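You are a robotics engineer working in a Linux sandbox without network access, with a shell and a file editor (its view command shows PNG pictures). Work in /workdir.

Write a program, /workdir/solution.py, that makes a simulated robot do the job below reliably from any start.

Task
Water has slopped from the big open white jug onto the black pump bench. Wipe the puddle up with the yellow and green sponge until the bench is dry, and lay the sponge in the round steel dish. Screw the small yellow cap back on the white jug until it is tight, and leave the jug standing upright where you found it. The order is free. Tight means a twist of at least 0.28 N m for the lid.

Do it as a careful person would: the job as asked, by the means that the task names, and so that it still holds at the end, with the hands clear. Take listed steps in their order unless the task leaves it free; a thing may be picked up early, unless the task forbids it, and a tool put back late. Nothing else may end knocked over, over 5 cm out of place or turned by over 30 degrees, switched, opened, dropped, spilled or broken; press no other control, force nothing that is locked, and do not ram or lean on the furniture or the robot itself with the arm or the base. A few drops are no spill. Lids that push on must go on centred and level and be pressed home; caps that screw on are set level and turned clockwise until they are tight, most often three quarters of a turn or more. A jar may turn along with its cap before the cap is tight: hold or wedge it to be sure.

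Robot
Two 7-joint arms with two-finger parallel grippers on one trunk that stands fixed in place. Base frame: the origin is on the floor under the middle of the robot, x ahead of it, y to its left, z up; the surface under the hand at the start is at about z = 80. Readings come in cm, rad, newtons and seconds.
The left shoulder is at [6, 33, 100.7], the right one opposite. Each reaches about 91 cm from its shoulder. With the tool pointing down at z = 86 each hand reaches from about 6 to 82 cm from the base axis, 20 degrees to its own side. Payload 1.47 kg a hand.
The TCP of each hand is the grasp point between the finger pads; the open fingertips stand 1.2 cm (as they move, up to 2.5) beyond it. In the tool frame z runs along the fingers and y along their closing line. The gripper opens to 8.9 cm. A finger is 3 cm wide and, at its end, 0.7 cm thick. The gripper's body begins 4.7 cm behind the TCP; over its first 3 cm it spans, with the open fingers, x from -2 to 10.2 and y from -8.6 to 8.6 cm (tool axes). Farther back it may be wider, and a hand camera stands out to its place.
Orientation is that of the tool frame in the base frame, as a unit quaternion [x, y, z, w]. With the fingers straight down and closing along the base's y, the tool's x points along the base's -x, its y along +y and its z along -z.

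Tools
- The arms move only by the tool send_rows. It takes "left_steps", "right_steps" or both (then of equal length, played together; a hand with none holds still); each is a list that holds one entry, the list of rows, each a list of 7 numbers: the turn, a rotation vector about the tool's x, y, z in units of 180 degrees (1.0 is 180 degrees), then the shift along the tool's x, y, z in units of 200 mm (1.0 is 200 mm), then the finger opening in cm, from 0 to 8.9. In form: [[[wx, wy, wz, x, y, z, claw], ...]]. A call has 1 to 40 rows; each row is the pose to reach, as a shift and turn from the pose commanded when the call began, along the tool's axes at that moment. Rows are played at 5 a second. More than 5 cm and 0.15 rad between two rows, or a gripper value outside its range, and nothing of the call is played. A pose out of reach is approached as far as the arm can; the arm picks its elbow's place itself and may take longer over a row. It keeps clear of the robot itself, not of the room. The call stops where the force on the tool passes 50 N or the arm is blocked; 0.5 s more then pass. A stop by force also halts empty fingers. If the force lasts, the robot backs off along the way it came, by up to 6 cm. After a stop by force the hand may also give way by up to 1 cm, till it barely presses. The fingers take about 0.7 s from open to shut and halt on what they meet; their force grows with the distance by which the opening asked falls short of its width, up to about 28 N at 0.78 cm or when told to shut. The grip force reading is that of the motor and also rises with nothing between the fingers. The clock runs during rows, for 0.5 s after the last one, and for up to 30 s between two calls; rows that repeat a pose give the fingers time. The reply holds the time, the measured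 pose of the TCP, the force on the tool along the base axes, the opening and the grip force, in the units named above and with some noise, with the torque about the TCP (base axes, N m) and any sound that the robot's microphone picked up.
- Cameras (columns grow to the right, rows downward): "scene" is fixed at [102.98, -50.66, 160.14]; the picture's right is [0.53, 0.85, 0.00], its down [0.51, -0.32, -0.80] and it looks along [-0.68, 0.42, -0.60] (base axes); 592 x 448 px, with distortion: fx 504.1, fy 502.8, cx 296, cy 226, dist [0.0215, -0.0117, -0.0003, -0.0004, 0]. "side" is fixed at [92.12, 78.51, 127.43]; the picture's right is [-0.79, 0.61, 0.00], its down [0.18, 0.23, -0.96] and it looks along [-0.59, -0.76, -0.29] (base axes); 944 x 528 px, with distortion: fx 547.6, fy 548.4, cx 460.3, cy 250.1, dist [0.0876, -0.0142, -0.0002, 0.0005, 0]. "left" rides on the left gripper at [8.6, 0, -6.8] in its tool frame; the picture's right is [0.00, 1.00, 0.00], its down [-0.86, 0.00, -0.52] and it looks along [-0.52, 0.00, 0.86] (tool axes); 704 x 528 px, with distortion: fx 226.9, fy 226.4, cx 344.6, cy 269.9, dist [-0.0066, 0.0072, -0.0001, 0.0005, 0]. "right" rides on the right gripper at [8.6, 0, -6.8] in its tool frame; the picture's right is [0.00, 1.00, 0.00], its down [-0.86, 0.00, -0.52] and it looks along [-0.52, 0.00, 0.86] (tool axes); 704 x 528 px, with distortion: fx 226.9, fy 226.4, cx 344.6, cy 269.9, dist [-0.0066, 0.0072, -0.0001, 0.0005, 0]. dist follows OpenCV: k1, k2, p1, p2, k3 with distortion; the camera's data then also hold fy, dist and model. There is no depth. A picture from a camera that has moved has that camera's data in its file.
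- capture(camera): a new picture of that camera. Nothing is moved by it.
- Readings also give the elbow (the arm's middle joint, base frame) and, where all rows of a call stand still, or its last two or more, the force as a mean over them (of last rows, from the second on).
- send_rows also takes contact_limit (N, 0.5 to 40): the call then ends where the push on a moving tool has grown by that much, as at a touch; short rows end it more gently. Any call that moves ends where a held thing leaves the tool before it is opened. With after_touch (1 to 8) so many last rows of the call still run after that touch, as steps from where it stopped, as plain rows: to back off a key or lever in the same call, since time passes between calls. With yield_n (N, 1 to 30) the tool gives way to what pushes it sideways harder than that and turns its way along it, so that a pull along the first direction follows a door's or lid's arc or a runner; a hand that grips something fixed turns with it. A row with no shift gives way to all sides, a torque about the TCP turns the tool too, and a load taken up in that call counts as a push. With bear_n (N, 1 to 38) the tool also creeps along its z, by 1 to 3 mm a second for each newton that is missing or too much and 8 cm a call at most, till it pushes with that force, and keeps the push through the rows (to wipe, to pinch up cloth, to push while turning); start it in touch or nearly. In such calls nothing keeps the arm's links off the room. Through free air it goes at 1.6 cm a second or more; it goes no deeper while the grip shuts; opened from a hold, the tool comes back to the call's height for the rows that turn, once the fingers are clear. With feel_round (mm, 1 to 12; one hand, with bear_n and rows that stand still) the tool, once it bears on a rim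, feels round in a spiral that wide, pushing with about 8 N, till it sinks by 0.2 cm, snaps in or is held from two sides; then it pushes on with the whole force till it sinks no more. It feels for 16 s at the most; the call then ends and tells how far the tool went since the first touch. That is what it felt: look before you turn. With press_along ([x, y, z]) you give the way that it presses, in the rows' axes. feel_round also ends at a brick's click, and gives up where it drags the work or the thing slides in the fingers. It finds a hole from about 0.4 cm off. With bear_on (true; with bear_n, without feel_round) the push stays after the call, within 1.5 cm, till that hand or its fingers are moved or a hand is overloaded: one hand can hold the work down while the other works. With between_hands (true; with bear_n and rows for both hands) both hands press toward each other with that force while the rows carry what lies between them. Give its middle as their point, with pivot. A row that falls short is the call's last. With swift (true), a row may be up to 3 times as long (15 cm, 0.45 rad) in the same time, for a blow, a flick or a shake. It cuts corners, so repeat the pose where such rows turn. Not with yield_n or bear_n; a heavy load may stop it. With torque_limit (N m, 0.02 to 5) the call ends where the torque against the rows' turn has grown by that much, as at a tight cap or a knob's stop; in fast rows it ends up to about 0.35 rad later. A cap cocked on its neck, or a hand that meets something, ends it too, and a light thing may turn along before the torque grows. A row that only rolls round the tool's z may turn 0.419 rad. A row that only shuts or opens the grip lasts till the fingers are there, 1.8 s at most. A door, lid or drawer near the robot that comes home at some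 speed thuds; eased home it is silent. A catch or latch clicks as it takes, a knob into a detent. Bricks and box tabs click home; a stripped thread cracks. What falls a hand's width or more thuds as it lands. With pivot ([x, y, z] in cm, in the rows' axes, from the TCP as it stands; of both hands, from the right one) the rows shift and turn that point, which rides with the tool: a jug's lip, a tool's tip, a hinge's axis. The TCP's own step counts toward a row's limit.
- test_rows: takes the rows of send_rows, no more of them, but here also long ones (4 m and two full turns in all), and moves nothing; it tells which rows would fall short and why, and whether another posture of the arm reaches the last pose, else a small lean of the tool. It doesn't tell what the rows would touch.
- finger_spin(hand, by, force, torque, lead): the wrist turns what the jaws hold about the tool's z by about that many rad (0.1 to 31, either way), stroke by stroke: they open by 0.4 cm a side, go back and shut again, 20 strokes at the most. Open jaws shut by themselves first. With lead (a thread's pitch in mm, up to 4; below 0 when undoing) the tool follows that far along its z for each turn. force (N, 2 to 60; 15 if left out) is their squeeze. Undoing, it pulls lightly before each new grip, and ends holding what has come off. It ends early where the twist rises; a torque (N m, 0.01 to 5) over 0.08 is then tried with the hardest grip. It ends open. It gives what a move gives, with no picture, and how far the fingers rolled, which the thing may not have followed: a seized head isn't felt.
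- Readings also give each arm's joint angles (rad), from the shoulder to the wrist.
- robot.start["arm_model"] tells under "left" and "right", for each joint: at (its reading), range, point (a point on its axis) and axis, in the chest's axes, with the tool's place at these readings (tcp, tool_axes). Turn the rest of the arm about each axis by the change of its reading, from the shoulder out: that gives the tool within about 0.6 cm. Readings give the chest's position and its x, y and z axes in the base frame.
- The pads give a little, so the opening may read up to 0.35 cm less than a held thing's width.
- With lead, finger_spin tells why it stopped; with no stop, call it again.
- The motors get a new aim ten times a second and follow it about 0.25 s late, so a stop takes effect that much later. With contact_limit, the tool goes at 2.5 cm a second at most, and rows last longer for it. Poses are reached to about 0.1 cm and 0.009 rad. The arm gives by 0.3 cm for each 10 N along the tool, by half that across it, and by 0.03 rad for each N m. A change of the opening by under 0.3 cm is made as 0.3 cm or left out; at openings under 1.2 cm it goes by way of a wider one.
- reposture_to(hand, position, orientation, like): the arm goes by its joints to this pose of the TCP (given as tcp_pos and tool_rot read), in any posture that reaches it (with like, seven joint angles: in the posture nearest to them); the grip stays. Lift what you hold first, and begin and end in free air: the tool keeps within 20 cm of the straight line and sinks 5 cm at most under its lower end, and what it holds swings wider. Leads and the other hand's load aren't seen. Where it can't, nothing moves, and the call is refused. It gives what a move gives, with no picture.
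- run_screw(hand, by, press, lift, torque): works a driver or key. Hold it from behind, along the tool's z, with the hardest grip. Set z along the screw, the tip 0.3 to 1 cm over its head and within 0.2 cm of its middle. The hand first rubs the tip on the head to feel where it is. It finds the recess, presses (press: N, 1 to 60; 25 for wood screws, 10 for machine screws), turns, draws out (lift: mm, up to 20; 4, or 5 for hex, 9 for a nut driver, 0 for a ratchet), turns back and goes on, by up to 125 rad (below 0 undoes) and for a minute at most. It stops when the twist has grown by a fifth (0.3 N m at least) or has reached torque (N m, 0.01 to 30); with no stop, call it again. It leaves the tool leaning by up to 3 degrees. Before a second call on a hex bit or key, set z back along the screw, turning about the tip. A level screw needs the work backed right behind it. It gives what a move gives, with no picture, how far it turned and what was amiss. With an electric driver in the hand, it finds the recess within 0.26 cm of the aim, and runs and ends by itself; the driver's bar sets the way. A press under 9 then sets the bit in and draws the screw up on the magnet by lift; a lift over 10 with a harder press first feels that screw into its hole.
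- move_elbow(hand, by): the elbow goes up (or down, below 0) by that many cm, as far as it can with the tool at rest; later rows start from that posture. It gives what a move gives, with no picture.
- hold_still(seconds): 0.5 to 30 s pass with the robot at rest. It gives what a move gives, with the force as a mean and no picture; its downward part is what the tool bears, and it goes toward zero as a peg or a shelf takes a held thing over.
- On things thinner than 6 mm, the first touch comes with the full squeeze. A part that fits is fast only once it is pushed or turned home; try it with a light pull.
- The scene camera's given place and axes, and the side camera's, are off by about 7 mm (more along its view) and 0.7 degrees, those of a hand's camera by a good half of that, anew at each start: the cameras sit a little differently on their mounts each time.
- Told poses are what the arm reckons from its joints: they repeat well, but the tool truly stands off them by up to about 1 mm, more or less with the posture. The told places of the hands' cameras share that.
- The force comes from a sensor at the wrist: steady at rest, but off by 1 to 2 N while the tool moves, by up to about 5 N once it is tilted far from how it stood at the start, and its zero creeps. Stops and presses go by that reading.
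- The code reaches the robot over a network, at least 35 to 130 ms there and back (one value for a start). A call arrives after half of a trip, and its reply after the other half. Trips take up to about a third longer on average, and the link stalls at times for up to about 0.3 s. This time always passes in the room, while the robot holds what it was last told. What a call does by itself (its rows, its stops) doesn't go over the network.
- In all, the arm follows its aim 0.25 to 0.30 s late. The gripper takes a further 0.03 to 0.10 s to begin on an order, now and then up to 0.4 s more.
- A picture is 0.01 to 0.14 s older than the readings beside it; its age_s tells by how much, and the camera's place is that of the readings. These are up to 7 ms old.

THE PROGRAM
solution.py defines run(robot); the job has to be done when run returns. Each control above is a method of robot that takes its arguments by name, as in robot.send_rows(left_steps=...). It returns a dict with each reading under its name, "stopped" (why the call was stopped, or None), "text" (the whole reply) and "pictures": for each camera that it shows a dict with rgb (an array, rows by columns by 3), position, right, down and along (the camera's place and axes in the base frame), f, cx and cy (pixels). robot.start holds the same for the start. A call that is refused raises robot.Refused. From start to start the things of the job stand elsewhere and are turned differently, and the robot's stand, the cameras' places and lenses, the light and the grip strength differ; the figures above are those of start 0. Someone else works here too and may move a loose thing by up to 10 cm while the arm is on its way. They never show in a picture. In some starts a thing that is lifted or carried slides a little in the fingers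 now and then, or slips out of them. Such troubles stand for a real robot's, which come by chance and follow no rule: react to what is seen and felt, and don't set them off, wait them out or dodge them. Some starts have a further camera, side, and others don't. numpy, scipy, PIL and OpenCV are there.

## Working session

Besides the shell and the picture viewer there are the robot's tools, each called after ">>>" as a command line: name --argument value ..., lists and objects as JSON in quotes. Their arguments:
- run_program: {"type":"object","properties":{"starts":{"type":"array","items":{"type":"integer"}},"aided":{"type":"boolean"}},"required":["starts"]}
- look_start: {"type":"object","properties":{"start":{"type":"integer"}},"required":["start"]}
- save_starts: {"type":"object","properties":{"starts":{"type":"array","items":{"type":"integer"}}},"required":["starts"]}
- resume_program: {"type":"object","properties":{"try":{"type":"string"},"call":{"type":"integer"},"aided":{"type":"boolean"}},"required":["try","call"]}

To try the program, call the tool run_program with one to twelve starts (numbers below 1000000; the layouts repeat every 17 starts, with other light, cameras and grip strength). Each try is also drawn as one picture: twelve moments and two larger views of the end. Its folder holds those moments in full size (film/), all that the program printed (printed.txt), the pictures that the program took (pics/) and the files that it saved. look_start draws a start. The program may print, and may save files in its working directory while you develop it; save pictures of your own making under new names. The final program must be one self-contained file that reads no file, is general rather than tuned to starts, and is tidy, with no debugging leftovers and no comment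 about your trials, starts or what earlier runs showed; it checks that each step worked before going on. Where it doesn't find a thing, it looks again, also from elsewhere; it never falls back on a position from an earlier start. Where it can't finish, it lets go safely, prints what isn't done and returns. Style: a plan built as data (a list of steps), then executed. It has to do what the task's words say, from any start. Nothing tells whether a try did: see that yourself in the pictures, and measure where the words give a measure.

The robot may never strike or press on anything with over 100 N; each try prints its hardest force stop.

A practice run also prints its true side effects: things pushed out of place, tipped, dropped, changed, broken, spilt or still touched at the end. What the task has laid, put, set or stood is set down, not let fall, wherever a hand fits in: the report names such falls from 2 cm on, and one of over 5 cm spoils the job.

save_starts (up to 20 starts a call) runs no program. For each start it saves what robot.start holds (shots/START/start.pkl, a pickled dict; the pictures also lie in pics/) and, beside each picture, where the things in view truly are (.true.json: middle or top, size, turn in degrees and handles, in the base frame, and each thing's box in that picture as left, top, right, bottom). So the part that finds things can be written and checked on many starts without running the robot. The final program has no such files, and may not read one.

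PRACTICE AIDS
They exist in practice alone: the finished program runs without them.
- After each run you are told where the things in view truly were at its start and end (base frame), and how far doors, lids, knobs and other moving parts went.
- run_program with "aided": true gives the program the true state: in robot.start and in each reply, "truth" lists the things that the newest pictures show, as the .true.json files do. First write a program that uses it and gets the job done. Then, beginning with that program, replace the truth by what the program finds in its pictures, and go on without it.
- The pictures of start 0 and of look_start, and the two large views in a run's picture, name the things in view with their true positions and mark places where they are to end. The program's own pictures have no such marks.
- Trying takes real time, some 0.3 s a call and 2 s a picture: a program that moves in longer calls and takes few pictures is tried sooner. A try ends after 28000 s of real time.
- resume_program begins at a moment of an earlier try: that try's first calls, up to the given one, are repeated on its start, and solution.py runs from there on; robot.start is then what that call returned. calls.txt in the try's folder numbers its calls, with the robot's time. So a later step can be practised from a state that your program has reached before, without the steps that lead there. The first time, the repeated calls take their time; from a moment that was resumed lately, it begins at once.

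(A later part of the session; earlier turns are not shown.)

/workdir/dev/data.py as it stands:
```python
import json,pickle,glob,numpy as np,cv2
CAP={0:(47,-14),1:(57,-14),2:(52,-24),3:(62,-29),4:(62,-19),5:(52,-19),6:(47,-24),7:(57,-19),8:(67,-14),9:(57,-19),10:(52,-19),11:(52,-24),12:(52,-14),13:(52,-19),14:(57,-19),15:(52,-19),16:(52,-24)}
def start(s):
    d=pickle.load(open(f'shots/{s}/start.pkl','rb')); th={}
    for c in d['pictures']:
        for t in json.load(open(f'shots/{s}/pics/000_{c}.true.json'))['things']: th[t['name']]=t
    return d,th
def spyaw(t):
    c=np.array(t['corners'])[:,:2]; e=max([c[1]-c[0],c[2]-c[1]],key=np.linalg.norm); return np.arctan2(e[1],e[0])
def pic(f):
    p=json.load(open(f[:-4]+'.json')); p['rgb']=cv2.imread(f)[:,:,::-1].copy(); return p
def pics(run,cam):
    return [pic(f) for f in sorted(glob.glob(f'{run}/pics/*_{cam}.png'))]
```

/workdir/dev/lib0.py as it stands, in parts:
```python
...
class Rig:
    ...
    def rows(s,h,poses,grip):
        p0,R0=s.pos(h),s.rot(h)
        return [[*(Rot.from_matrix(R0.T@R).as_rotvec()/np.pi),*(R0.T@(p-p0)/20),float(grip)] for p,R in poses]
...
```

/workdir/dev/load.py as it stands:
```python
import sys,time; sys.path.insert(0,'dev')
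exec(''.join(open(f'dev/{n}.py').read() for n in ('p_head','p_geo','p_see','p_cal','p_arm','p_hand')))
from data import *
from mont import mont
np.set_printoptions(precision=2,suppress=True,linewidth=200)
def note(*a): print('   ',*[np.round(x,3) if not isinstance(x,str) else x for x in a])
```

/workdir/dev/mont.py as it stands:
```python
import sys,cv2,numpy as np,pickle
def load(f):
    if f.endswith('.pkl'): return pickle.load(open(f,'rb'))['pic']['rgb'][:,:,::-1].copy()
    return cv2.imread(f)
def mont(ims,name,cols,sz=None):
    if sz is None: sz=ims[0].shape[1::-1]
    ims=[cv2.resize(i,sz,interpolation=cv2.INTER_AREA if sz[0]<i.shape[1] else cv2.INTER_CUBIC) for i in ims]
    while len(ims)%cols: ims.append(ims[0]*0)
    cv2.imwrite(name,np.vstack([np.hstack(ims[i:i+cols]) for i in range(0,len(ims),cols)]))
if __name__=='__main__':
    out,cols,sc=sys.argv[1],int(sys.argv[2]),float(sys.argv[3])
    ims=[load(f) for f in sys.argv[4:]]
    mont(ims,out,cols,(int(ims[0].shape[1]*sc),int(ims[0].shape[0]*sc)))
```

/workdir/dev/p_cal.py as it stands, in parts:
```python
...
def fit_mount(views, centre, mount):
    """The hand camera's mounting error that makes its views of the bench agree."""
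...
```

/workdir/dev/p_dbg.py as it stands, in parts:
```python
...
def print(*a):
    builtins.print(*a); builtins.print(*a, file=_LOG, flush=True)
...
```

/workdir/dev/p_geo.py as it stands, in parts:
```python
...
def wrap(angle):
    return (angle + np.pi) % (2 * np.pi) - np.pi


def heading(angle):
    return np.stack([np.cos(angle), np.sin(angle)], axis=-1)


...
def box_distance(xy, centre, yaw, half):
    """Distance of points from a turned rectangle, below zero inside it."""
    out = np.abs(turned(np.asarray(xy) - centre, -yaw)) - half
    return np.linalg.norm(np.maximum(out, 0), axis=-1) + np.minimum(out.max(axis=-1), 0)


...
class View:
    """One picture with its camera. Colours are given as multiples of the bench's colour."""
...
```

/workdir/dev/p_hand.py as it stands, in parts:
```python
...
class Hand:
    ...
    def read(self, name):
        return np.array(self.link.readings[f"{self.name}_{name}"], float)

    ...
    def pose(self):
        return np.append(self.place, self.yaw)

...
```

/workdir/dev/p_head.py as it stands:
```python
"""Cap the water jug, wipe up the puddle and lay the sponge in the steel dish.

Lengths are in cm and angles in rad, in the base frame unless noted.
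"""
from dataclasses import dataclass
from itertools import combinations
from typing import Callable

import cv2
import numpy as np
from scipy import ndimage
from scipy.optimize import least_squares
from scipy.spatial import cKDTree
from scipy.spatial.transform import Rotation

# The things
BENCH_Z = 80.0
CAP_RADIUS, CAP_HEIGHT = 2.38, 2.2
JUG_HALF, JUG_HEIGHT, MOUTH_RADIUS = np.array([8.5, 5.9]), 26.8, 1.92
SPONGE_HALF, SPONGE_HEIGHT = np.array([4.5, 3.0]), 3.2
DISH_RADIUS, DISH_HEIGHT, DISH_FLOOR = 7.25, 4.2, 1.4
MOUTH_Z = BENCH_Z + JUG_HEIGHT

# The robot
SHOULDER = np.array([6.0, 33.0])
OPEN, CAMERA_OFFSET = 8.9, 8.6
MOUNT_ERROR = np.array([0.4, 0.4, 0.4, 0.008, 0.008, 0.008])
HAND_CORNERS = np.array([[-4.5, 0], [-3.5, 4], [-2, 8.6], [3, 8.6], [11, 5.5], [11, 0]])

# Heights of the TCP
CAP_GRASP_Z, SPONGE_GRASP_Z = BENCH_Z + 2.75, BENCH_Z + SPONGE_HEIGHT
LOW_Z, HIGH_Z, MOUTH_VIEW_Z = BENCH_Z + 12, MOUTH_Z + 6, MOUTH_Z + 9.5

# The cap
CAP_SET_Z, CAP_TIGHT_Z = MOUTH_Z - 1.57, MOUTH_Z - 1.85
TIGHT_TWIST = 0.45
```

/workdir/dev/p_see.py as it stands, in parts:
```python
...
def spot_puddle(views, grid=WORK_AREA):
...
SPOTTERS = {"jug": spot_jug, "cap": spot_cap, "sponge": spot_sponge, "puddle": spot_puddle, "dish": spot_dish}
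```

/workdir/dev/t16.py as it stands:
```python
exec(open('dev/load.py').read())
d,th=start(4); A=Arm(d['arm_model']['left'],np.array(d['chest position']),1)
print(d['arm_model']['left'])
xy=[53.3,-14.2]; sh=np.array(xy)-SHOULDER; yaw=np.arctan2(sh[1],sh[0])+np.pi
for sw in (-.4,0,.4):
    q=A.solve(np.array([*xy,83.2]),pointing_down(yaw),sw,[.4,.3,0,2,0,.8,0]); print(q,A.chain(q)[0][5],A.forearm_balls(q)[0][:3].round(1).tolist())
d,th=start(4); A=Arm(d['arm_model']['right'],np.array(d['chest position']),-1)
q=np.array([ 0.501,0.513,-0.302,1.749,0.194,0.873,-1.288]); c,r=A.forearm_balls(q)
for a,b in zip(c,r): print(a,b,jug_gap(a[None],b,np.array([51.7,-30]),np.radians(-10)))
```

View /workdir/start0/pics/000_scene.png

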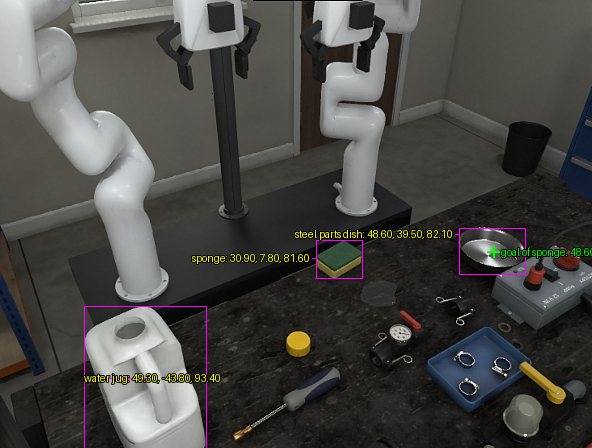

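View /workdir/start0/pics/000_side.png

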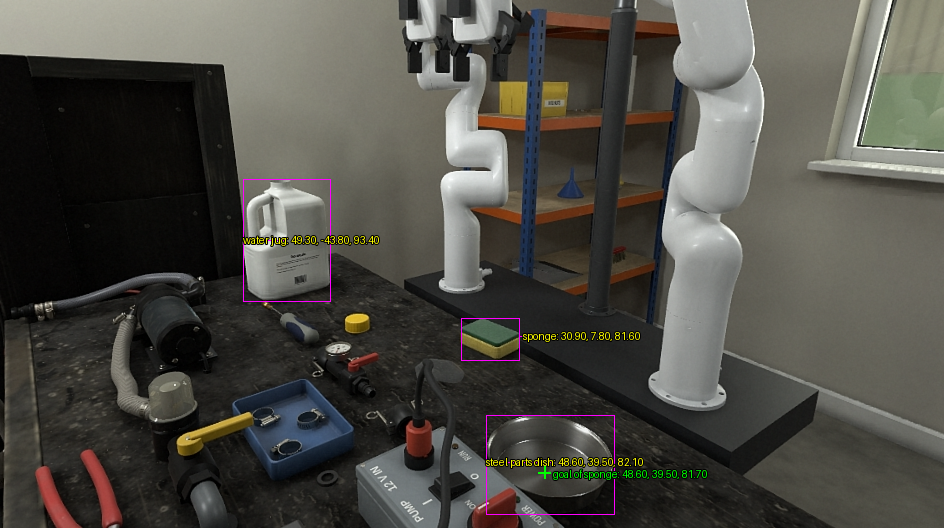

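```bash
cd /workdir; cat > dev/t17.py <<'E'
exec(open('dev/load.py').read())
for s in range(17):
    d,th=start(s)
    if s==0: print(list(th)); print(th['water jug']); print(d.keys())
    J=th['water jug']; S=th.get('sponge'); D=th.get('steel parts dish')
    V=[View(d['pictures'][n],n!='scene') for n in ('left','right','scene')]
    p=spot_puddle(V)
    print(s,'cap',CAP[s],'jug',J['centre'][:2],round(J['yaw']),'sp',S['centre'][:2],round(np.degrees(spyaw(S))%180),'pud',p,'dish',D['centre'][:2], 'dL %.0f dR %.0f'%(np.linalg.norm(np.array(S['centre'][:2])-SHOULDER),np.linalg.norm(np.array(CAP[s])-SHOULDER*[1,-1])),'capL %.0f'%np.linalg.norm(np.array(CAP[s])-SHOULDER),'side' in d['pictures'], d['chest position'])
E
python dev/t17.py; python dev/t16.py; cat summ.py
```

```text
['sponge', 'steel parts dish', 'water jug']
{'name': 'water jug', 'centre': [49.3, -43.8, 93.4], 'size': [17.0, 11.8, 26.8], 'yaw': 4.0, 'tilt': 0, 'foot_top_z': [80.0, 106.8], 'handles': [[56.2, -43.3, 97.1]], 'box': [243, 179, 330, 301]}
dict_keys(['stopped', 'text', 'clock', 'left_tcp_pos', 'left_tool_rot', 'left_contact_force', 'left_moment', 'left_gripper_width', 'left_gripper_force', 'left_joint angles', 'left_elbow', 'right_tcp_pos', 'right_tool_rot', 'right_contact_force', 'right_moment', 'right_gripper_width', 'right_gripper_force', 'right_joint angles', 'right_elbow', 'chest position', 'chest axes', 'pictures', 'arm_model'])
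0 cap (47, -14) jug [49.3, -43.8] 4 sp [30.9, 7.8] 98 pud [44.4  8.8] dish [48.6, 39.5] dL 35 dR 45 capL 62 True [0.01, 0.01, 100.69]
1 cap (57, -14) jug [47.0, -31.3] -166 sp [42.3, -4.6] 55 pud [53.6  9.2] dish [54.4, 29.1] dL 52 dR 54 capL 69 True [-0.01, -0.03, 100.7]
2 cap (52, -24) jug [43.7, -45.7] 52 sp [43.0, -18.6] 69 pud [48.8 -1.2] dish [53.1, 29.5] dL 63 dR 47 capL 73 True [0.01, -0.01, 100.7]
3 cap (62, -29) jug [51.3, -43.4] -39 sp [53.1, -15.5] 170 pud [59.2 -4.4] dish [54.8, 43.7] dL 68 dR 56 capL 84 True [0.02, 0.0, 100.69]
4 cap (62, -19) jug [51.7, -30.0] -10 sp [53.3, -14.2] 67 pud [58.8  4.4] dish [55.4, 41.7] dL 67 dR 58 capL 76 True [-0.0, -0.01, 100.69]
5 cap (52, -19) jug [45.0, -51.0] 161 sp [51.8, -8.2] 78 pud [48.4  4.8] dish [47.2, 36.3] dL 62 dR 48 capL 69 True [0.01, -0.01, 100.71]
6 cap (47, -24) jug [42.0, -39.3] 117 sp [32.1, -17.9] 106 pud [43.2 -0.8] dish [49.0, 28.9] dL 57 dR 42 capL 70 True [-0.02, -0.01, 100.7]
7 cap (57, -19) jug [47.0, -44.3] 132 sp [56.1, -6.0] 160 pud [53.6  5.2] dish [60.2, 32.1] dL 63 dR 53 capL 73 True [0.0, 0.01, 100.7]
8 cap (67, -14) jug [53.1, -31.8] -92 sp [66.4, -3.5] 68 pud [64.   9.6] dish [63.9, 45.4] dL 71 dR 64 capL 77 True [-0.01, 0.0, 100.7]
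9 cap (57, -19) jug [49.0, -49.6] -152 sp [58.4, -7.1] 145 pud [53.2  5.6] dish [45.1, 27.5] dL 66 dR 53 capL 73 True [0.0, -0.0, 100.68]
10 cap (52, -19) jug [48.1, -50.6] 25 sp [51.4, -8.3] 113 pud [50.   4.8] dish [42.2, 50.6] dL 61 dR 48 capL 69 True [-0.0, -0.0, 100.7]
11 cap (52, -24) jug [47.4, -56.5] 14 sp [40.2, -22.9] 172 pud [48.8 -0.4] dish [44.2, 19.2] dL 66 dR 47 capL 73 True [0.01, -0.01, 100.69]
12 cap (52, -14) jug [49.9, -42.7] 104 sp [39.2, -17.7] 50 pud [49.2  9.6] dish [42.9, 38.7] dL 61 dR 50 capL 66 True [0.0, 0.01, 100.68]
13 cap (52, -19) jug [44.7, -35.2] -154 sp [42.6, -7.2] 98 pud [49.2  5.6] dish [48.0, 26.1] dL 54 dR 48 capL 69 True [0.01, 0.0, 100.72]
14 cap (57, -19) jug [48.6, -43.4] 38 sp [44.5, -16.3] 8 pud [54.8  4.8] dish [51.1, 52.8] dL 63 dR 53 capL 73 True [0.01, 0.0, 100.7]
15 cap (52, -19) jug [41.4, -53.2] -92 sp [52.9, -6.3] 93 pud [48.4  4.8] dish [53.5, 42.2] dL 61 dR 48 capL 69 True [0.01, -0.01, 100.71]
16 cap (52, -24) jug [41.6, -38.8] 101 sp [37.2, -14.1] 44 pud [48.8 -1.2] dish [48.8, 21.5] dL 56 dR 47 capL 73 True [-0.01, 0.0, 100.72]
{'at': [0.72902, -0.19792, 0.07732, 1.48039, 0.01536, 1.85843, -2.33246], 'range': [[-3.05433, 3.05433], [-2.02458, 2.05949], [-3.05433, 3.05433], [-0.05236, 3.15905], [-3.05433, 3.05433], [-1.65806, 3.10669], [-3.05433, 3.05433]], 'point': [[6.0, 33.0, 0.0], [6.0, 33.0, 0.0], [1.7, 36.84, 28.73], [5.26, 33.11, 29.76], [26.32, 10.85, 46.9], [26.32, 10.85, 46.9], [31.57, 5.35, 37.2]], 'axis': [[0.0, 0.0, -1.0], [0.6661, 0.7459, 0.0], [0.1466, -0.1309, -0.9805], [0.7206, 0.6932, 0.0152], [-0.6617, 0.6941, -0.2836], [0.7237, 0.6901, 0.0005], [-0.0004, -0.0004, 1.0]], 'slides': [False, False, False, False, False, False, False], 'tcp': [31.57, 5.36, 22.22], 'tool_axes': [[-1.0, 0.0001, -0.0004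], [0.0001, 1.0, 0.0004], [0.0004, 0.0004, -1.0]]}
[ 0.49  0.89  0.47  1.2  -0.4   1.14  0.19] [ 49.05  -7.87 107.88] [[47.0, -9.3, 107.9], [52.5, -5.5, 107.9], [50.2, -1.6, 109.9]]
[ 0.78  0.83  0.    1.21  0.    1.1  -0.  ] [ 47.92  -8.82 107.88] [[46.2, -10.6, 107.9], [50.9, -5.8, 107.9], [47.9, -2.5, 110.2]]
[ 1.08  0.89 -0.47  1.2   0.4   1.14 -0.19] [ 46.98  -9.96 107.88] [[45.6, -12.0, 107.9], [49.3, -6.5, 107.9], [45.7, -3.7, 109.9]]
[ 54.19 -17.66 108.69] 4.8 4.604801645613031
[ 54.96 -24.32 108.65] 5.0 0.0013212173769368007
[ 51.08 -25.09 111.73] 5.0 0.916542917423353
[ 47.11 -25.06 114.81] 4.8 4.667030900729681
[ 42.91 -23.05 117.9 ] 4.8 9.838671315141962
[ 38.04 -22.13 121.61] 5.0 14.991406797029999
import pickle, json, numpy as np, cv2, sys
ims=[];ims2=[];ims3=[]
for s in range(17):
    d=pickle.load(open(f'shots/{s}/start.pkl','rb'))
    th={}
    for c in d['pictures']:
        for t in json.load(open(f'shots/{s}/pics/000_{c}.true.json'))['things']:
            th[t['name']]=t
    print(s,d['left_tcp_pos'],d['right_tcp_pos'],d['chest position'],list(d['pictures']), d['pictures']['scene']['position'],d['pictures']['left']['rgb'].shape,d['pictures']['left']['f'])
    for n,t in th.items(): print('    ',{k:v for k,v in t.items() if k!='box'})
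    ims.append(d['pictures']['left']['rgb']);ims2.append(d['pictures']['scene']['rgb'])
def mont(ims,name,cols,sz):
    ims=[cv2.resize(i,sz,interpolation=cv2.INTER_AREA) for i in ims]
    while len(ims)%cols: ims.append(ims[0]*0)
    cv2.imwrite(name,np.vstack([np.hstack(ims[i:i+cols]) for i in range(0,len(ims),cols)])[:,:,::-1])
mont(ims[:9],'pics/m_left_a.png',3,(704,528));mont(ims[9:],'pics/m_left_b.png',3,(704,528))
mont(ims2[:9],'pics/m_scene_a.png',3,(592,448));mont(ims2[9:],'pics/m_scene_b.png',3,(592,448))
```

```bash
cd /workdir; cat runs/013_start3/log.txt; cat runs/011_start5/log.txt | head -80
```

```text
[ 51.47 -43.41 109.53] [-0.3  0.1  0.5]
  [1] t=54.4 stopped in row 3 (right hand): it sank and bears again, or is held from two sides; the commanded pose is now the measured one
clock: 54.4
left_tcp_pos: [29.99, 37.97, 122.01]
left_tool_rot: [-0.295, 0.956, 0.001, 0.001]
left_contact_force: [0.0, 0.2, 0.0]
left_mean force: [0.08, -0.06, 0.11]
left_moment: [-0.02, 0.01, 0.0]
left_gripper_width: 8.89
left_gripper_force: 0.1
left_joint angles: [0.007, -0.621, -0.106, 1.834, -0.068, 1.925, -2.644]
left_elbow: [-6.8, 33.7, 127.58]
right_tcp_pos: [51.21, -43.29, 107.98]
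right_tool_rot: [0.302, 0.953, -0.002, 0.001]
right_contact_force: [0.2, -0.3, 0.9]
right_mean force: [-0.64, -0.46, 6.54]
right_moment: [-0.03, -0.05, -0.01]
right_gripper_width: 4.73
right_gripper_force: 27.2
right_joint angles: [0.986, -0.134, -1.129, 1.775, -0.127, 1.422, -2.649]
right_elbow: [8.99, -37.01, 130.0]
right joints allow a turn about the tool's z of: [5.76, -1.047]
the right tool went since the first touch: [-0.21, 0.12, -1.53]
chest position: [0.02, 0.0, 100.69]
chest axes: [[1.0, 0.0, 0.0], [0.0, 1.0, 0.0], [0.0, 0.0, 1.0]]
stopped in row 3 (right hand): it sank and bears again, or is held from two sides; the commanded pose is now the measured one
  [2] pic right [51.21, -43.29, 107.98] ('sponge', [53.1, -15.5, 81.6], None, None) ('steel ', [54.8, 43.7, 82.1], -81.0, 0) ('water ', [51.3, -43.3, 93.4], -40.0, 0) ('lid', [51.3, -43.3, 106.3], 139.0, 0)
[ 51.21 -43.29 107.98] [-0.4  0.2  0.6] [-0.08 -0.05  0.  ]
[ 51.21 -43.29 107.98] [-0.2  0.2  0.4] [-0.03 -0.03  0.  ]
  [5] pic right [51.21, -43.29, 107.98]
  [6] pic side None
[ 51.21 -43.29 107.99] [-0.2  0.2  0.6] [-0.02 -0.05  0.  ] 4.73
  [8] pic right [51.21, -43.29, 107.99]
1.204 [ 51.27 -43.3  107.91] [-2.9  0.6 13.1] [-0.12  0.35  0.02]
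2.398 [ 51.3  -43.33 107.85] [ 0.  -0.2 11.9] [0.29 0.32 0.04]
3.598 [ 51.26 -43.36 107.76] [-4.6 -1.1 11.3] [ 0.12 -0.16  0.01]
4.004 [ 51.24 -43.35 107.74] [-3.6 -0.7 12.9] [0.03 0.05 0.  ]
4.198 [ 51.24 -43.36 107.73] [-4.8  0.5 13.1] [-0.14 -0.1   0.02]
4.294 [ 51.23 -43.36 107.72] [-5.5 -0.2 12.8] [-0.17 -0.24  0.13]
    4.296 [-5.3  0.2 12.7] [-0.15 -0.24  0.14]
  [16] pic right [51.23, -43.36, 107.73] ('lid', [51.3, -43.3, 106.1], -107.0, 0)
4.392 [ 51.23 -43.37 107.72] [-4.1 -0.4 12.8] [-0.24 -0.08  0.25]
    4.392 [-3.6 -1.  11. ] [-0.16 -0.05  0.21]
  [19] pic right [51.23, -43.37, 107.73] ('lid', [51.3, -43.3, 106.1], -113.0, 0)
4.493 [ 51.22 -43.36 107.72] [-3.4 -0.5 12.8] [-0.06  0.05  0.36]
    4.493 [-4.1  0.  12.3] [-0.2  -0.04  0.32]
  [22] pic right [51.22, -43.36, 107.72] ('lid', [51.3, -43.3, 106.1], -119.0, 0)
4.59 [ 51.21 -43.36 107.72] [-3.7 -0.3 11.4] [-0.23 -0.08  0.44]
    4.59 [-3.8 -0.4 12.8] [-0.18  0.01  0.44]
  [25] pic right [51.22, -43.36, 107.72] ('lid', [51.3, -43.3, 106.1], -124.0, 0)
4.638 [ 51.21 -43.36 107.72] [-4.5 -0.4 13.1] [-0.22 -0.01  0.45]
    4.638 [-4.1 -0.7 12.9] [-0.2  -0.02  0.45]
  [28] pic right [51.22, -43.36, 107.73] ('lid', [51.3, -43.3, 106.1], -127.0, 0)
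4.688 [ 51.21 -43.36 107.73] [-4.2 -0.8 12.8] [-0.23 -0.02  0.48]
    4.688 [-4.2 -0.9 12.8] [-0.22 -0.02  0.46]
  [31] pic right [51.21, -43.36, 107.73] ('lid', [51.3, -43.3, 106.0], -130.0, 0)
4.736 [ 51.23 -43.33 107.73] [-5.7  0.4 13.1] [-0.23 -0.06  0.45]
    4.736 [-5.8  0.4 13.1] [-0.21 -0.06  0.44]
  [34] pic right [51.23, -43.33, 107.73] ('lid', [51.3, -43.3, 106.0], -132.0, 0)
  [37] pic right [51.34, -43.3, 115.25]
places [ 45.2 -50.8] [ 51.6 -18.8] [51.6 -8. ] [48.4  4.8] [46.8 36.8]
== measure_jug 0.0
  [3] pic right [41.63, -58.65, 116.33] ('sponge', [51.8, -8.2, 81.6], None, None) ('steel ', [47.2, 36.3, 82.1], 143.0, 0) ('water ', [45.0, -51.0, 93.4], 161.0, 0)
mouth [ 44.833 -51.012] 1.0 1.878 0.792
  [5] pic right [48.48, -43.26, 116.27] ('lid', [52.0, -19.0, 81.1], 90.0, 0)
mouth [ 45.313 -51.09 ] 1.0 1.901 0.819
jug yaw 160.428
== pick_cap 13.3
  [7] pic right [51.61, -18.82, 103.94]
cap [ 52.111 -19.245] 2.496 1.0
cap yaw -0.873 1.5 17.958
  [9] pic right [52.08, -19.16, 89.0]
mount right [ 0.245 -0.247 -0.049 -0.005  0.    -0.001]
cap [ 52.079 -19.015] 2.462 1.0
mouth [ 45.115 -50.977] 1.0 1.87 0.792
mouth [ 45.028 -51.121] 1.0 1.891 0.819
width 4.76 27.5 [ 52.02 -18.98  82.73] [ 0.777  0.267 -0.49   2.18   0.188  0.73  -2.105]
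  [13] pic right [52.02, -18.98, 82.73]
held [-0.047 -0.053  2.682] 0.178
  [15] pic right [52.07, -19.0, 92.02] ('lid', [52.0, -19.0, 90.4], 90.0, 0)
held [-0.07  -0.042  2.695] 0.122
== set_cap 32.9
  [16] t=36.5 stopped in row 15 (right hand): the held thing left the tool; the commanded pose is now the measured one heard: thud
TROUBLE the right hand did not reach [ 48.9 -43.3 116.3]: stopped in row 15 (right hand): the held thing left the tool; the commanded pose is now the measured one
  [17] pic right [51.14, -26.79, 113.87] ('lid', [58.5, -28.7, 81.1], 28.0, 0)
  [18] pic left [30.04, 38.02, 121.97]
  [19] pic scene None
== outline_puddle 36.5
  [22] pic left [42.48, 5.89, 109.96]
  [24] pic left [49.89, 6.16, 98.03]
mount left [-0.084  0.117 -0.111  0.004  0.005  0.004]
== pick_sponge 45.9
  [26] pic left [51.6, -8.03, 101.92]
sponge [51.878 -8.077] [9.525 6.542] 77.276
  [28] pic left [51.94, -8.07, 90.03]
sponge [51.832 -8.077] [9.647 6.556] 77.276
sponge yaw 1.349 25.749
width 5.51 7.0 [51.87 -8.09 83.38] [ 0.892  0.639 -0.204  1.55   0.148  0.967 -1.148]
== wipe 60.7
wipe yaw -0.175 2.0
  [34] t=66.8 stopped in row 8 (left hand): the force on the tool changed by as much as was asked; the commanded pose now lies on the row's line, as far along as th
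touch 1.0 [47.38 -0.12 83.75]
  [35] pic left [47.38, -0.12, 83.75] ('sponge', [47.2, -0.1, 81.7], None, None)
held sponge [-3.6  4.9]
wipe [49.12  9.49 83.35] [-0.9 -2.6  4.2] None
wipe [50.84  9.38 83.27] [-3.5 -0.3  5. ] None
wipe [49.65 -0.1  83.3 ] [0.9 3.2 4.8] None
wipe [47.38 -0.24 83.34] [3.1 0.4 4.4] None
wipe [48.91  9.28 83.27] [-0.4 -3.2  4.9] None
wipe [50.82  9.42 83.22] [-3.7 -0.3  5.9] None
wipe [49.7  -0.02 83.25] [0.8 3.5 5.3] None
  [44] pic left [53.69, 3.45, 95.72] ('sponge', [53.6, 3.4, 93.5], None, None)
held sponge [-2.2  5. ]
remains [0. 0. 0.]
left wet 0.0
== lay_sponge 83.6
  [46] pic left [46.85, 36.85, 105.8] ('sponge', [46.7, 36.8, 103.6], None, None)
dish [47.05 36.55] [47.213 36.456] 7.591 0.569
  [48] pic left [47.23, 36.43, 92.99] ('sponge', [47.1, 36.4, 90.8], None, None)
dish [47.463 36.456] [47.218 36.416] 7.556 0.75
held sponge [-2.3  4.9]
  [50] t=94.2 stopped in row 13 (left hand): the force on the tool changed by as much as was asked; the commanded pose now lies on the row's line, as far along as t
dish touch 1.0 [47.59 36.58 85.15]
  [53] pic left [47.52, 36.53, 100.0] ('sponge', [47.4, 36.5, 83.0], None, None)
sponge [47.488 36.626] [9.526 6.44 ] 26.565
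END False True True 100.6
```

```bash
cd /workdir; cp -r dev dev_bak1; cat > dev/p_arm.py <<'E'


# ---------------------------------------------------------------- poses and shapes

def make_pose(xy, z, yaw, lean=0.0):
    """A pose of a hand. At yaw 0 its camera is on the robot's side; a lean above 0 tips the camera up."""
    return np.array([xy[0], xy[1], z, yaw, lean], float)


def raised(pose, height):
    return pose + np.array([0, 0, height, 0, 0])


def tool_axes(pose):
    return Rotation.from_euler("ZY", pose[..., 3:] + [0, np.pi]).as_matrix()


def grasp_pose(xy, tip_z, yaw, lean=0.0):
    """The pose in which the pads straddle a place and the fingertips' lowest corner is at tip_z."""
    z = tip_z + FINGER_LENGTH * np.cos(lean) + FINGER_HALF * abs(np.sin(lean))
    return make_pose(xy + FINGER_HALF * np.sin(lean) * heading(yaw), z, yaw, lean)


def spread(corners, step=4.0, turn=0.14):
    """Poses from the first corner through the others, close enough together to be rows."""
    poses = []
    for start, end in zip(corners, corners[1:]):
        change = end - start
        count = int(np.ceil(max(np.linalg.norm(change[:3]) / step, np.linalg.norm(change[3:]) / turn) - 0.02))
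        poses += [start + change * (k + 1) / count for k in range(count)]
    return np.array(poses or [corners[-1]])


@dataclass
class Jug:
    """The room that the jug takes. Until its turn is known, that is taken wide."""
    centre: np.ndarray
    yaw: float = 0.0
    half: tuple = (12.0, 12.0)

    def gap(self, centres, radii):
        """The least gap between these balls and the jug's body or neck."""
        def from_column(level, top):
            above = centres[..., 2] - top
            return np.hypot(np.maximum(level, 0), np.maximum(above, 0)) + np.minimum(np.maximum(level, above), 0)

        body = from_column(box_distance(centres[..., :2], self.centre, self.yaw, np.subtract(self.half, 2)), MOUTH_Z - 5.5)
        neck = from_column(np.linalg.norm(centres[..., :2] - self.centre, axis=-1), MOUTH_Z - 2)
        return np.min(np.minimum(body - 2.0, neck - 2.6) - radii)


class Arm:
    """Kinematics of one arm, and balls that enclose its forearm and hand."""

    # Along the forearm from the wrist, out to the side, radius
    FOREARM = np.array([[0, -2.5, 4.8], [0, 4.2, 5.0], [-5, 4.5, 5.0], [-10, 4, 4.8], [-15, 1.5, 4.8], [-21, 0, 5.0]])
    # Place in the tool's axes, radius
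    HAND = np.array([[0, 0, -24, 4.5], [0, 0, -19, 4.5], [0, 0, -14.5, 4.7], [0, 3, -10.5, 4], [0, -3, -10.5, 4],
                     [0, 6, -5, 2.6], [0, -6, -5, 2.6], [0, 2.5, -6.5, 3], [0, -2.5, -6.5, 3],
                     [4.5, 0, -8.5, 3], [8.5, 0, -8, 3.3], [0, 4, 0, 2], [0, -4, 0, 2], [0, 0, 1, 2.4]])
    # The arm picks its elbow's place itself, within these rolls of the forearm
    SWINGS = (-0.2, 0.3, 0.9)

    def __init__(self, model, chest, side):
        self.side, self.rest, self.ranges = side, np.array(model["at"]), np.array(model["range"])
        self.points = np.array([*model["point"], model["tcp"]]) + chest
        self.hinges = np.array(model["axis"]) / np.linalg.norm(model["axis"], axis=1, keepdims=True)
        self.tool = Rotation.from_matrix(np.transpose(model["tool_axes"])).as_matrix()

    def chain(self, joints):
        """A point on each joint's axis and the TCP, the joints' axes, and the tool's axes."""
        points, hinges, tool = self.points.copy(), self.hinges.copy(), self.tool
        for k, angle in enumerate(joints - self.rest):
            turn = cv2.Rodrigues(hinges[k] * angle)[0]
            points[k + 1:] = points[k] + (points[k + 1:] - points[k]) @ turn.T
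            hinges[k + 1:], tool = hinges[k + 1:] @ turn.T, turn @ tool
        return points, hinges, tool

    def solve(self, pose, swing, joints):
        """Joint angles near the given ones for this pose, with the forearm rolled to swing; None if out of reach."""
        joints, free, axes = np.array(joints, float), [0, 1, 2, 3, 5, 6], tool_axes(pose)
        joints[4] = swing
        for _ in range(40):
            points, hinges, tool = self.chain(joints)
            error = np.append((pose[:3] - points[7]) / 30, cv2.Rodrigues(axes @ tool.T)[0])
            if np.linalg.norm(error) < 1e-3:
                inside = np.all((joints > self.ranges[:, 0] + 0.1) & (joints < self.ranges[:, 1] - 0.1))
                return joints if inside and joints[3] < 3.0 else None
            slopes = np.hstack([np.cross(hinges, points[7] - points[:7]) / 30, hinges])[free].T
            change = np.linalg.solve(slopes.T @ slopes + 1e-3 * np.eye(6), slopes.T @ error)
            joints[free] += change / max(1.0, np.abs(change).max() / 0.4)
        return None

    def forearm_balls(self, joints):
        points, hinges, _ = self.chain(joints)
        return points[5] + self.FOREARM[:, :2] @ [-hinges[4], hinges[5]] * self.side, self.FOREARM[:, 2]

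    def hand_balls(self, poses):
        return poses[..., None, :3] + self.HAND[:, :3] @ np.swapaxes(tool_axes(poses), -1, -2), self.HAND[:, 3]
E
cat >> dev/p_head.py <<'E'
FINGER_LENGTH, FINGER_HALF, WRIST_HEIGHT = 2.3, 1.5, 24.7
E
cat > dev/t18.py <<'E'
exec(open('dev/load.py').read())
import re
# joints seen at the grasps
import subprocess
print(subprocess.getoutput("grep -H '^width' runs/01[01]*/log.txt | cut -c6-"))
for s in range(17):
    d,th=start(s); J=th['water jug']; jug=Jug(np.array(J['centre'][:2]),np.radians(J['yaw']),JUG_HALF)
    out=[]
    for name,side,xy in (('right',-1,np.array(CAP[s],float)),('left',1,np.array(th['sponge']['centre'][:2]))):
        A=Arm(d['arm_model'][name],np.array(d['chest position']),side)
        aw=xy-SHOULDER*[1,side]; th_=np.arctan2(aw[1],aw[0]); yaw=th_+side*np.pi
        g=[]
        for sw in (-.6,-.3,0,.3,.6,.9):
            q=A.solve(grasp_pose(xy,80.45,yaw),sw,[-side*th_,.5,0,1.7,0,1,0])
            g.append(np.nan if q is None else jug.gap(*A.forearm_balls(q)))
        out.append(np.round(g,1))
    print(s,*out)
E
python dev/t18.py
```

```text
010_start0/log.txt:width 4.76 28.3 [ 46.95 -13.95  82.79] [ 1.131  0.202 -0.7    2.29   0.204  0.707 -2.855]
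010_start0/log.txt:width 4.84 7.9 [30.96  7.87 83.37] [ 0.552 -0.154  0.243  2.634  0.054  0.661 -0.665]
010_start1/log.txt:width 4.72 28.1 [ 57.02 -14.04  82.76] [ 0.897  0.494 -0.599  1.901  0.363  0.855 -1.459]
010_start1/log.txt:width 4.84 7.0 [42.41 -4.51 83.42] [ 0.948  0.342 -0.155  2.012  0.065  0.784 -1.424]
010_start4/log.txt:width 4.68 28.0 [ 61.94 -19.12  82.81] [ 1.11   0.897 -1.131  1.709  0.895  1.141 -0.471]
011_start2/log.txt:width 4.72 28.0 [ 51.92 -23.86  82.75] [ 0.339  0.204 -0.147  2.227  0.054  0.714 -2.644]
011_start3/log.txt:width 4.75 28.0 [ 62.03 -28.95  82.8 ] [ 0.888  0.74  -0.988  1.789  0.717  1.023 -2.129]
011_start3/log.txt:width 4.75 7.6 [ 53.31 -15.6   83.46] [ 0.609  0.895  0.321  1.131 -0.274  1.148 -2.379]
011_start4/log.txt:width 3.44 27.6 [ 62.44 -18.95  84.57] [ 0.494  0.52  -0.298  1.721  0.194  0.929 -1.283]
011_start5/log.txt:width 4.76 27.5 [ 52.02 -18.98  82.73] [ 0.777  0.267 -0.49   2.18   0.188  0.73  -2.105]
011_start5/log.txt:width 5.51 7.0 [51.87 -8.09 83.38] [ 0.892  0.639 -0.204  1.55   0.148  0.967 -1.148]
011_start6/log.txt:width 4.75 27.9 [ 46.94 -24.06  82.69] [ 0.665  0.07  -0.452  2.416  0.059  0.661 -1.227]
011_start7/log.txt:width 4.68 27.2 [ 57.06 -19.16  82.8 ] [ 0.576  0.389 -0.333  1.981  0.176  0.796 -2.822]
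0 [10.6 12.  13.3 14.6 16.2 17.8] [50.5 49.7 48.6  nan 45.8 44.1]
1 [0.4 0.5 1.2 2.3 3.5 4.8] [24.2 23.4 22.3 21.  19.6 18.2]
2 [2.6 2.8 3.6 4.9 6.4 7.9] [20.7 20.2 19.5 18.7 17.8 17. ]
3 [0.3 1.2 1.4 1.9 2.6 3.4] [20.2 19.5 18.6 17.6 16.7 16. ]
4 [-1.3 -1.2 -0.6 -0.2  0.4  1.2] [10.7  9.9  8.9  7.9  7.   6.2]
5 [11.8 13.  14.3 15.7 17.1 18.6] [36.5 35.4 34.1 32.7 31.4 30.3]
6 [-0.8 -0.8 -0.3  0.7  1.9  3.3] [16.7 17.6 18.4 18.  17.2 16.3]
7 [ 5.8  6.4  7.3  8.1  9.3 10.6] [29.8 28.7 27.5 26.1 24.9 23.9]
8 [1.6 1.9 1.8 2.2 2.8 3.5] [19.3 18.6 17.8 16.9 16.2 15.6]
9 [ 9.4 11.  12.2 13.7 15.2 16.7] [34.4 33.5 32.4 31.2 30.1 29.2]
10 [11.2 12.6 14.  15.7 17.5 19.1] [35.7 34.9 33.8 32.6 31.4 30.3]
11 [13.5 15.  16.5 18.2 20.  21.7] [31.5 31.3 30.6 29.9 29.  28.2]
12 [ 7.4  8.5  9.7 11.2 12.8 14.3] [21.5 21.6 21.1 20.4 19.6 18.8]
13 [-0.6 -0.2  0.6  1.8  3.2  4.5] [23.9 23.4 22.6 21.6 20.4 19.2]
14 [ 4.3  4.9  5.8  7.2  8.7 10.1] [22.7 22.3 21.8 21.1 20.3 19.6]
15 [12.4 13.9 15.5 16.8 18.3 19.9] [39.5 38.4 37.1 35.7 34.4 33.3]
16 [ 0.3 -0.3 -0.4  0.1  1.2  2.4] [19.9 19.5 18.6 17.6 16.5 15.4]
```

```bash
cd /workdir; cat > dev/p_head.py <<'E'
"""Cap the water jug, wipe up the puddle and lay the sponge in the steel dish.

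The right hand does the capping and the left hand the wiping. Every thing is first spotted
from afar and then measured with a hand camera just before it is touched.
Lengths are in cm and angles in rad, in the base frame unless noted.
"""
from dataclasses import dataclass
from itertools import combinations
from typing import Callable

import cv2
import numpy as np
from scipy import ndimage
from scipy.optimize import least_squares
from scipy.spatial import cKDTree
from scipy.spatial.transform import Rotation

# The things
BENCH_Z = 80.0
CAP_RADIUS, CAP_HEIGHT = 2.38, 2.2
JUG_HALF, JUG_HEIGHT, MOUTH_RADIUS = np.array([8.5, 5.9]), 26.8, 1.92
SPONGE_HALF, SPONGE_HEIGHT = np.array([4.5, 3.0]), 3.2
DISH_RADIUS, DISH_HEIGHT, DISH_FLOOR = 7.25, 4.2, 1.4
MOUTH_Z = BENCH_Z + JUG_HEIGHT
SEAT_Z = MOUTH_Z - 1.57  # the cap's rim when it sits loosely on the neck

# The robot
SHOULDER = np.array([6.0, 33.0])
OPEN, CAMERA_OFFSET = 8.9, 8.6
FINGER_LENGTH, FINGER_HALF, WRIST_HEIGHT = 2.3, 1.5, 24.7
MOUNT_ERROR = np.array([0.4, 0.4, 0.4, 0.008, 0.008, 0.008])
YAWS, LEANS = np.arange(36) * np.pi / 18, (0.0, 0.15, -0.15, 0.3, -0.25, 0.45, 0.6)

# Heights of the TCP for travel over the small things, for travel over the jug, and to look into the jug
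LOW_Z, HIGH_Z, MOUTH_VIEW_Z = BENCH_Z + 12, MOUTH_Z + 7, MOUTH_Z + 9.5
E
cat > dev/p_hand.py <<'E'


# ---------------------------------------------------------------- moving

class Trouble(Exception):
    """A step did not work out."""


class Link:
    """The robot and its newest readings."""

    def __init__(self, robot):
        self.robot, self.readings = robot, dict(robot.start)

    def call(self, control, **arguments):
        try:
            reply = getattr(self.robot, control)(**arguments)
        except self.robot.Refused as refusal:
            raise Trouble(f"{control} was refused: {refusal}") from refusal
        self.readings.update(reply)
        return reply

    def picture(self, camera):
        return self.call("capture", camera=camera)["pictures"][camera]


class Hand:
    """One arm with its gripper and camera."""

    WRIST_RANGE = 2.75

    def __init__(self, link, name):
        self.link, self.name = link, name
        self.side = 1 if name == "left" else -1
        self.shoulder = SHOULDER * [1, self.side]
        self.arm = Arm(link.readings["arm_model"][name], link.readings["chest position"], self.side)
        self.opening = OPEN
        self.mount = np.zeros(6)

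    def read(self, name):
        return np.array(self.link.readings[f"{self.name}_{name}"], float)

    @property
    def place(self):
        return self.read("tcp_pos")

    @property
    def axes(self):
        return Rotation.from_quat(self.read("tool_rot")).as_matrix()

    @property
    def pose(self):
        """The measured pose, with the yaw counted on past a half turn as the wrist joint goes."""
        place, axes = self.place, self.axes
        near = self.middle_yaw(place) + self.side * self.read("joint angles")[6]
        yaw = near + wrap(np.arctan2(-axes[0, 1], axes[1, 1]) - near)
        return make_pose(place, place[2], yaw, np.arctan2(axes[2, 0], -axes[2, 2]))

    # ---- what the arm can do

    def middle_yaw(self, place):
        """The yaw at which the wrist joint is in the middle of its range."""
        away = place[..., :2] - self.shoulder
        return np.arctan2(away[..., 1], away[..., 0]) + self.side * np.pi

    def home_yaw(self, place):
        """The usable yaw that brings the camera nearest to the robot."""
        return self.middle_yaw(place) - self.side * self.WRIST_RANGE

    def ceiling(self, poses):
        """The greatest height to which the arm can raise these poses."""
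        lean = poses[..., 4]
        wrist = poses[..., :2] + WRIST_HEIGHT * np.sin(lean)[..., None] * heading(poses[..., 3])
        out = np.linalg.norm(wrist - self.shoulder, axis=-1) - 7.6
        return 98.7 - WRIST_HEIGHT * np.cos(lean) + np.sqrt(np.maximum(64 ** 2 - out ** 2, 0))

    def reachable(self, poses):
        """Those of the poses that the arm can take and lift a thing from, with their yaws counted its way."""
        poses = np.array(poses)
        middle = self.middle_yaw(poses)
        turn = wrap(poses[:, 3] - middle)
        poses[:, 3] = middle + turn
        return poses[(np.abs(turn) < self.WRIST_RANGE + 1e-6) & (self.ceiling(poses) >= LOW_Z)]

    def gap(self, pose, jug):
        """The least gap to the jug that hand and forearm may have in this pose."""
        gap = jug.gap(*self.arm.hand_balls(pose))
        if gap < 0 or np.linalg.norm(pose[:2] - jug.centre) > 35:
            return gap
        middle = self.middle_yaw(pose)
        near = [np.pi - self.side * middle, 0.4, 0, 1.9, 0, 0.9, self.side * (pose[3] - middle)]
        postures = [self.arm.solve(pose, swing, near) for swing in Arm.SWINGS]
        return min(gap, min((jug.gap(*self.arm.forearm_balls(joints)) for joints in postures if joints is not None),
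                            default=-np.inf))

    # ---- doing it

    def send(self, moves, **options):
        """Play rows of turn and shift with the present opening; returns why the robot stopped early, or None."""
        rows = [[*map(float, move), float(self.opening)] for move in moves]
        return self.link.call("send_rows", **{f"{self.name}_steps": [rows]}, **options)["stopped"]

    def play(self, poses, rest=0, **options):
        """Go through the poses and rest in the last; returns why the robot stopped early, or None."""
        poses = np.vstack([poses, np.tile(poses[-1], (rest, 1))])
        for part in np.array_split(poses, (len(poses) + 39) // 40):
            turns = Rotation.from_matrix(self.axes.T @ tool_axes(part)).as_rotvec()
            stopped = self.send(np.hstack([turns / np.pi, (part[:, :3] - self.place) @ self.axes / 20]), **options)
            if stopped:
                return stopped
        return None

    def follow(self, poses):
        """A move through free air."""
        stopped = self.play(poses, rest=2)
        if not stopped and np.linalg.norm(self.place - poses[-1, :3]) > 0.5:
            stopped = self.play(spread([self.pose, poses[-1]], 2.0), rest=2)
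        if stopped or np.linalg.norm(self.place - poses[-1, :3]) > 1.0:
            raise Trouble(f"the {self.name} hand did not reach {np.round(poses[-1, :3], 1)}: {stopped}")

    def move(self, pose, step=3.0):
        self.follow(spread([self.pose, pose], step))

    def rise(self, z):
        pose = self.pose
        height = min(z, self.ceiling(pose)) - pose[2]
        if height > 0.3:
            self.move(raised(pose, height))

    def lower(self, pose, force, step=0.4):
        """Feel the way to this pose; returns whether something was touched."""
        return self.play(spread([self.pose, pose], step), rest=1, contact_limit=force) is not None

    def roll(self, angle, **options):
        """Turn clockwise about the fingers' axis and rest; returns why the robot stopped early, or None."""
        count = int(np.ceil(abs(angle) / 0.14))
        return self.send([[0, 0, angle / np.pi * min(k / count, 1), 0, 0, 0] for k in range(1, count + 4)], **options)

    def hold(self, **options):
        return self.send(np.zeros((3, 6)), **options)

    def grip(self, opening):
        self.opening = opening
        self.hold()

    def look(self):
        return View(self.link.picture(self.name), True, self.mount)

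    def calibrate(self, views, centre):
        self.mount = fit_mount(views, centre, self.mount)
        note("mount", self.name, self.mount)
E
cat > dev/p_bench.py <<'E'


# ---------------------------------------------------------------- the bench

class Bench:
    """Where the things are, and how the hands get to them."""

    PARKS = {"left": (30, 38, 122), "right": (28, -40, 124)}
    LOOKOUTS = (((38, 14, 124), (38, -22, 124)), ((46, 42, 118), (44, -48, 120)), ((52, 16, 114), (54, -18, 114)))

    def __init__(self, robot):
        self.link = Link(robot)
        self.left, self.right = Hand(self.link, "left"), Hand(self.link, "right")
        views = [View(robot.start["pictures"][name], name != "scene") for name in ("left", "right", "scene")]
        self.places = {name: spot(views) for name, spot in SPOTTERS.items()}
        self.jug = None

    # ---- knowing where things are

    def place_of(self, name):
        """Where a thing was last seen; if it is lost, it is looked for from several places."""
        for lookouts in self.LOOKOUTS:
            if self.places[name] is not None:
                break
            for hand in (self.left, self.right):
                self.park(hand)
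            views = [View(self.link.picture("scene"), False)]
            for hand, place in zip((self.left, self.right), np.array(lookouts, float)):
                self.travel(hand, make_pose(place, place[2], hand.home_yaw(place)), over=HIGH_Z)
                views.append(hand.look())
                self.park(hand)
            self.places[name] = SPOTTERS[name](views)
            note("looked for", name, self.places[name])
        if self.places[name] is None:
            raise Trouble(f"the {name} is nowhere to be seen")
        return self.places[name]

    def found(self, name, place):
        """Note and return the place at which a close look found a thing; None makes it lost."""
        self.places[name] = place
        if place is None:
            raise Trouble(f"the {name} is not to be seen where it was")
        return place

    def obstacle(self):
        return self.jug or Jug(self.place_of("jug"))

    # ---- getting about

    def best_pose(self, hand, poses, liked_yaw, merit=lambda pose: 0.0):
        """The pose that best joins room to the jug, upright fingers, the liked yaw and merit; None if none will do."""
        def appeal(pose):
            return merit(pose) - 0.1 * abs(pose[3] - liked_yaw) - 4 * abs(pose[4]) - 0.5 * np.sign(abs(pose[4]))

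        best, most, jug = None, -np.inf, self.obstacle()
        for pose in sorted(hand.reachable(poses), key=appeal, reverse=True):
            if appeal(pose) < most:
                break
            gap = hand.gap(pose, jug)
            worth = appeal(pose) + 2 * min(gap - 3.0, 0)
            if gap > 0.7 and worth > most:
                best, most = pose, worth
        return best

    def travel(self, hand, goal, over=LOW_Z, step=4.0):
        """Up, across and down, by the lowest way that keeps clear of the jug."""
        start, goal = hand.pose, raised(goal, min(hand.ceiling(goal) - goal[2], 0))
        lean = max(abs(start[4]), abs(goal[4]))
        jug = self.jug if over == HIGH_Z else self.obstacle()

        def gap(poses):
            return jug.gap(*hand.arm.hand_balls(np.array(poses))) if jug else np.inf

        for height in (min(over + 14 * lean, HIGH_Z), HIGH_Z):
            up, above = (raised(pose, max(min(height, hand.ceiling(pose)) - pose[2], 0)) for pose in (start, goal))
            near = [np.append(hand.shoulder + 0.8 * (pose[:2] - hand.shoulder), pose[2:]) for pose in (up, above)]
            for between in ([], [np.append(above[:3], up[3:])], [np.append(up[:3], above[3:])], near):
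                across = spread([up, *between, above], 0.5 * step)
                across[:, 2] = np.minimum(np.maximum(across[:, 2], height), hand.ceiling(across))
                if across[:, 2].min() > over - 3 - (over - LOW_Z) and gap(across) > np.clip(gap([up, above]) - 0.2, 0.5, 2.5):
                    return hand.follow(thinned(spread([start, up, *across, goal], 0.5 * step), step))
        raise Trouble(f"the {hand.name} hand has no clear way past the jug")

    def park_pose(self, hand):
        place = np.array(self.PARKS[hand.name], float)
        return make_pose(place, place[2], hand.home_yaw(place))

    def is_parked(self, hand):
        return np.linalg.norm(hand.place - self.park_pose(hand)[:3]) < 3

    def park(self, hand):
        if not self.is_parked(hand):
            self.travel(hand, self.park_pose(hand), over=HIGH_Z)

    def make_way_for(self, hand):
        self.park(self.left if hand is self.right else self.right)

    def survey(self, hand, name, turn):
        """A picture from above of the place where a thing was last seen, if possible at this turn of the wrist."""
        place = self.place_of(name)
        self.make_way_for(hand)
        pose = self.best_pose(hand, [grasp_pose(place, BENCH_Z + 0.5, yaw, lean) for yaw in YAWS for lean in LEANS],
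                              hand.middle_yaw(place) + turn)
        if pose is None:
            self.places[name] = None
            raise Trouble(f"the {name} is out of reach")
        self.travel(hand, raised(pose, 21))
        return hand.look()
E
```

```text
(no output)
```

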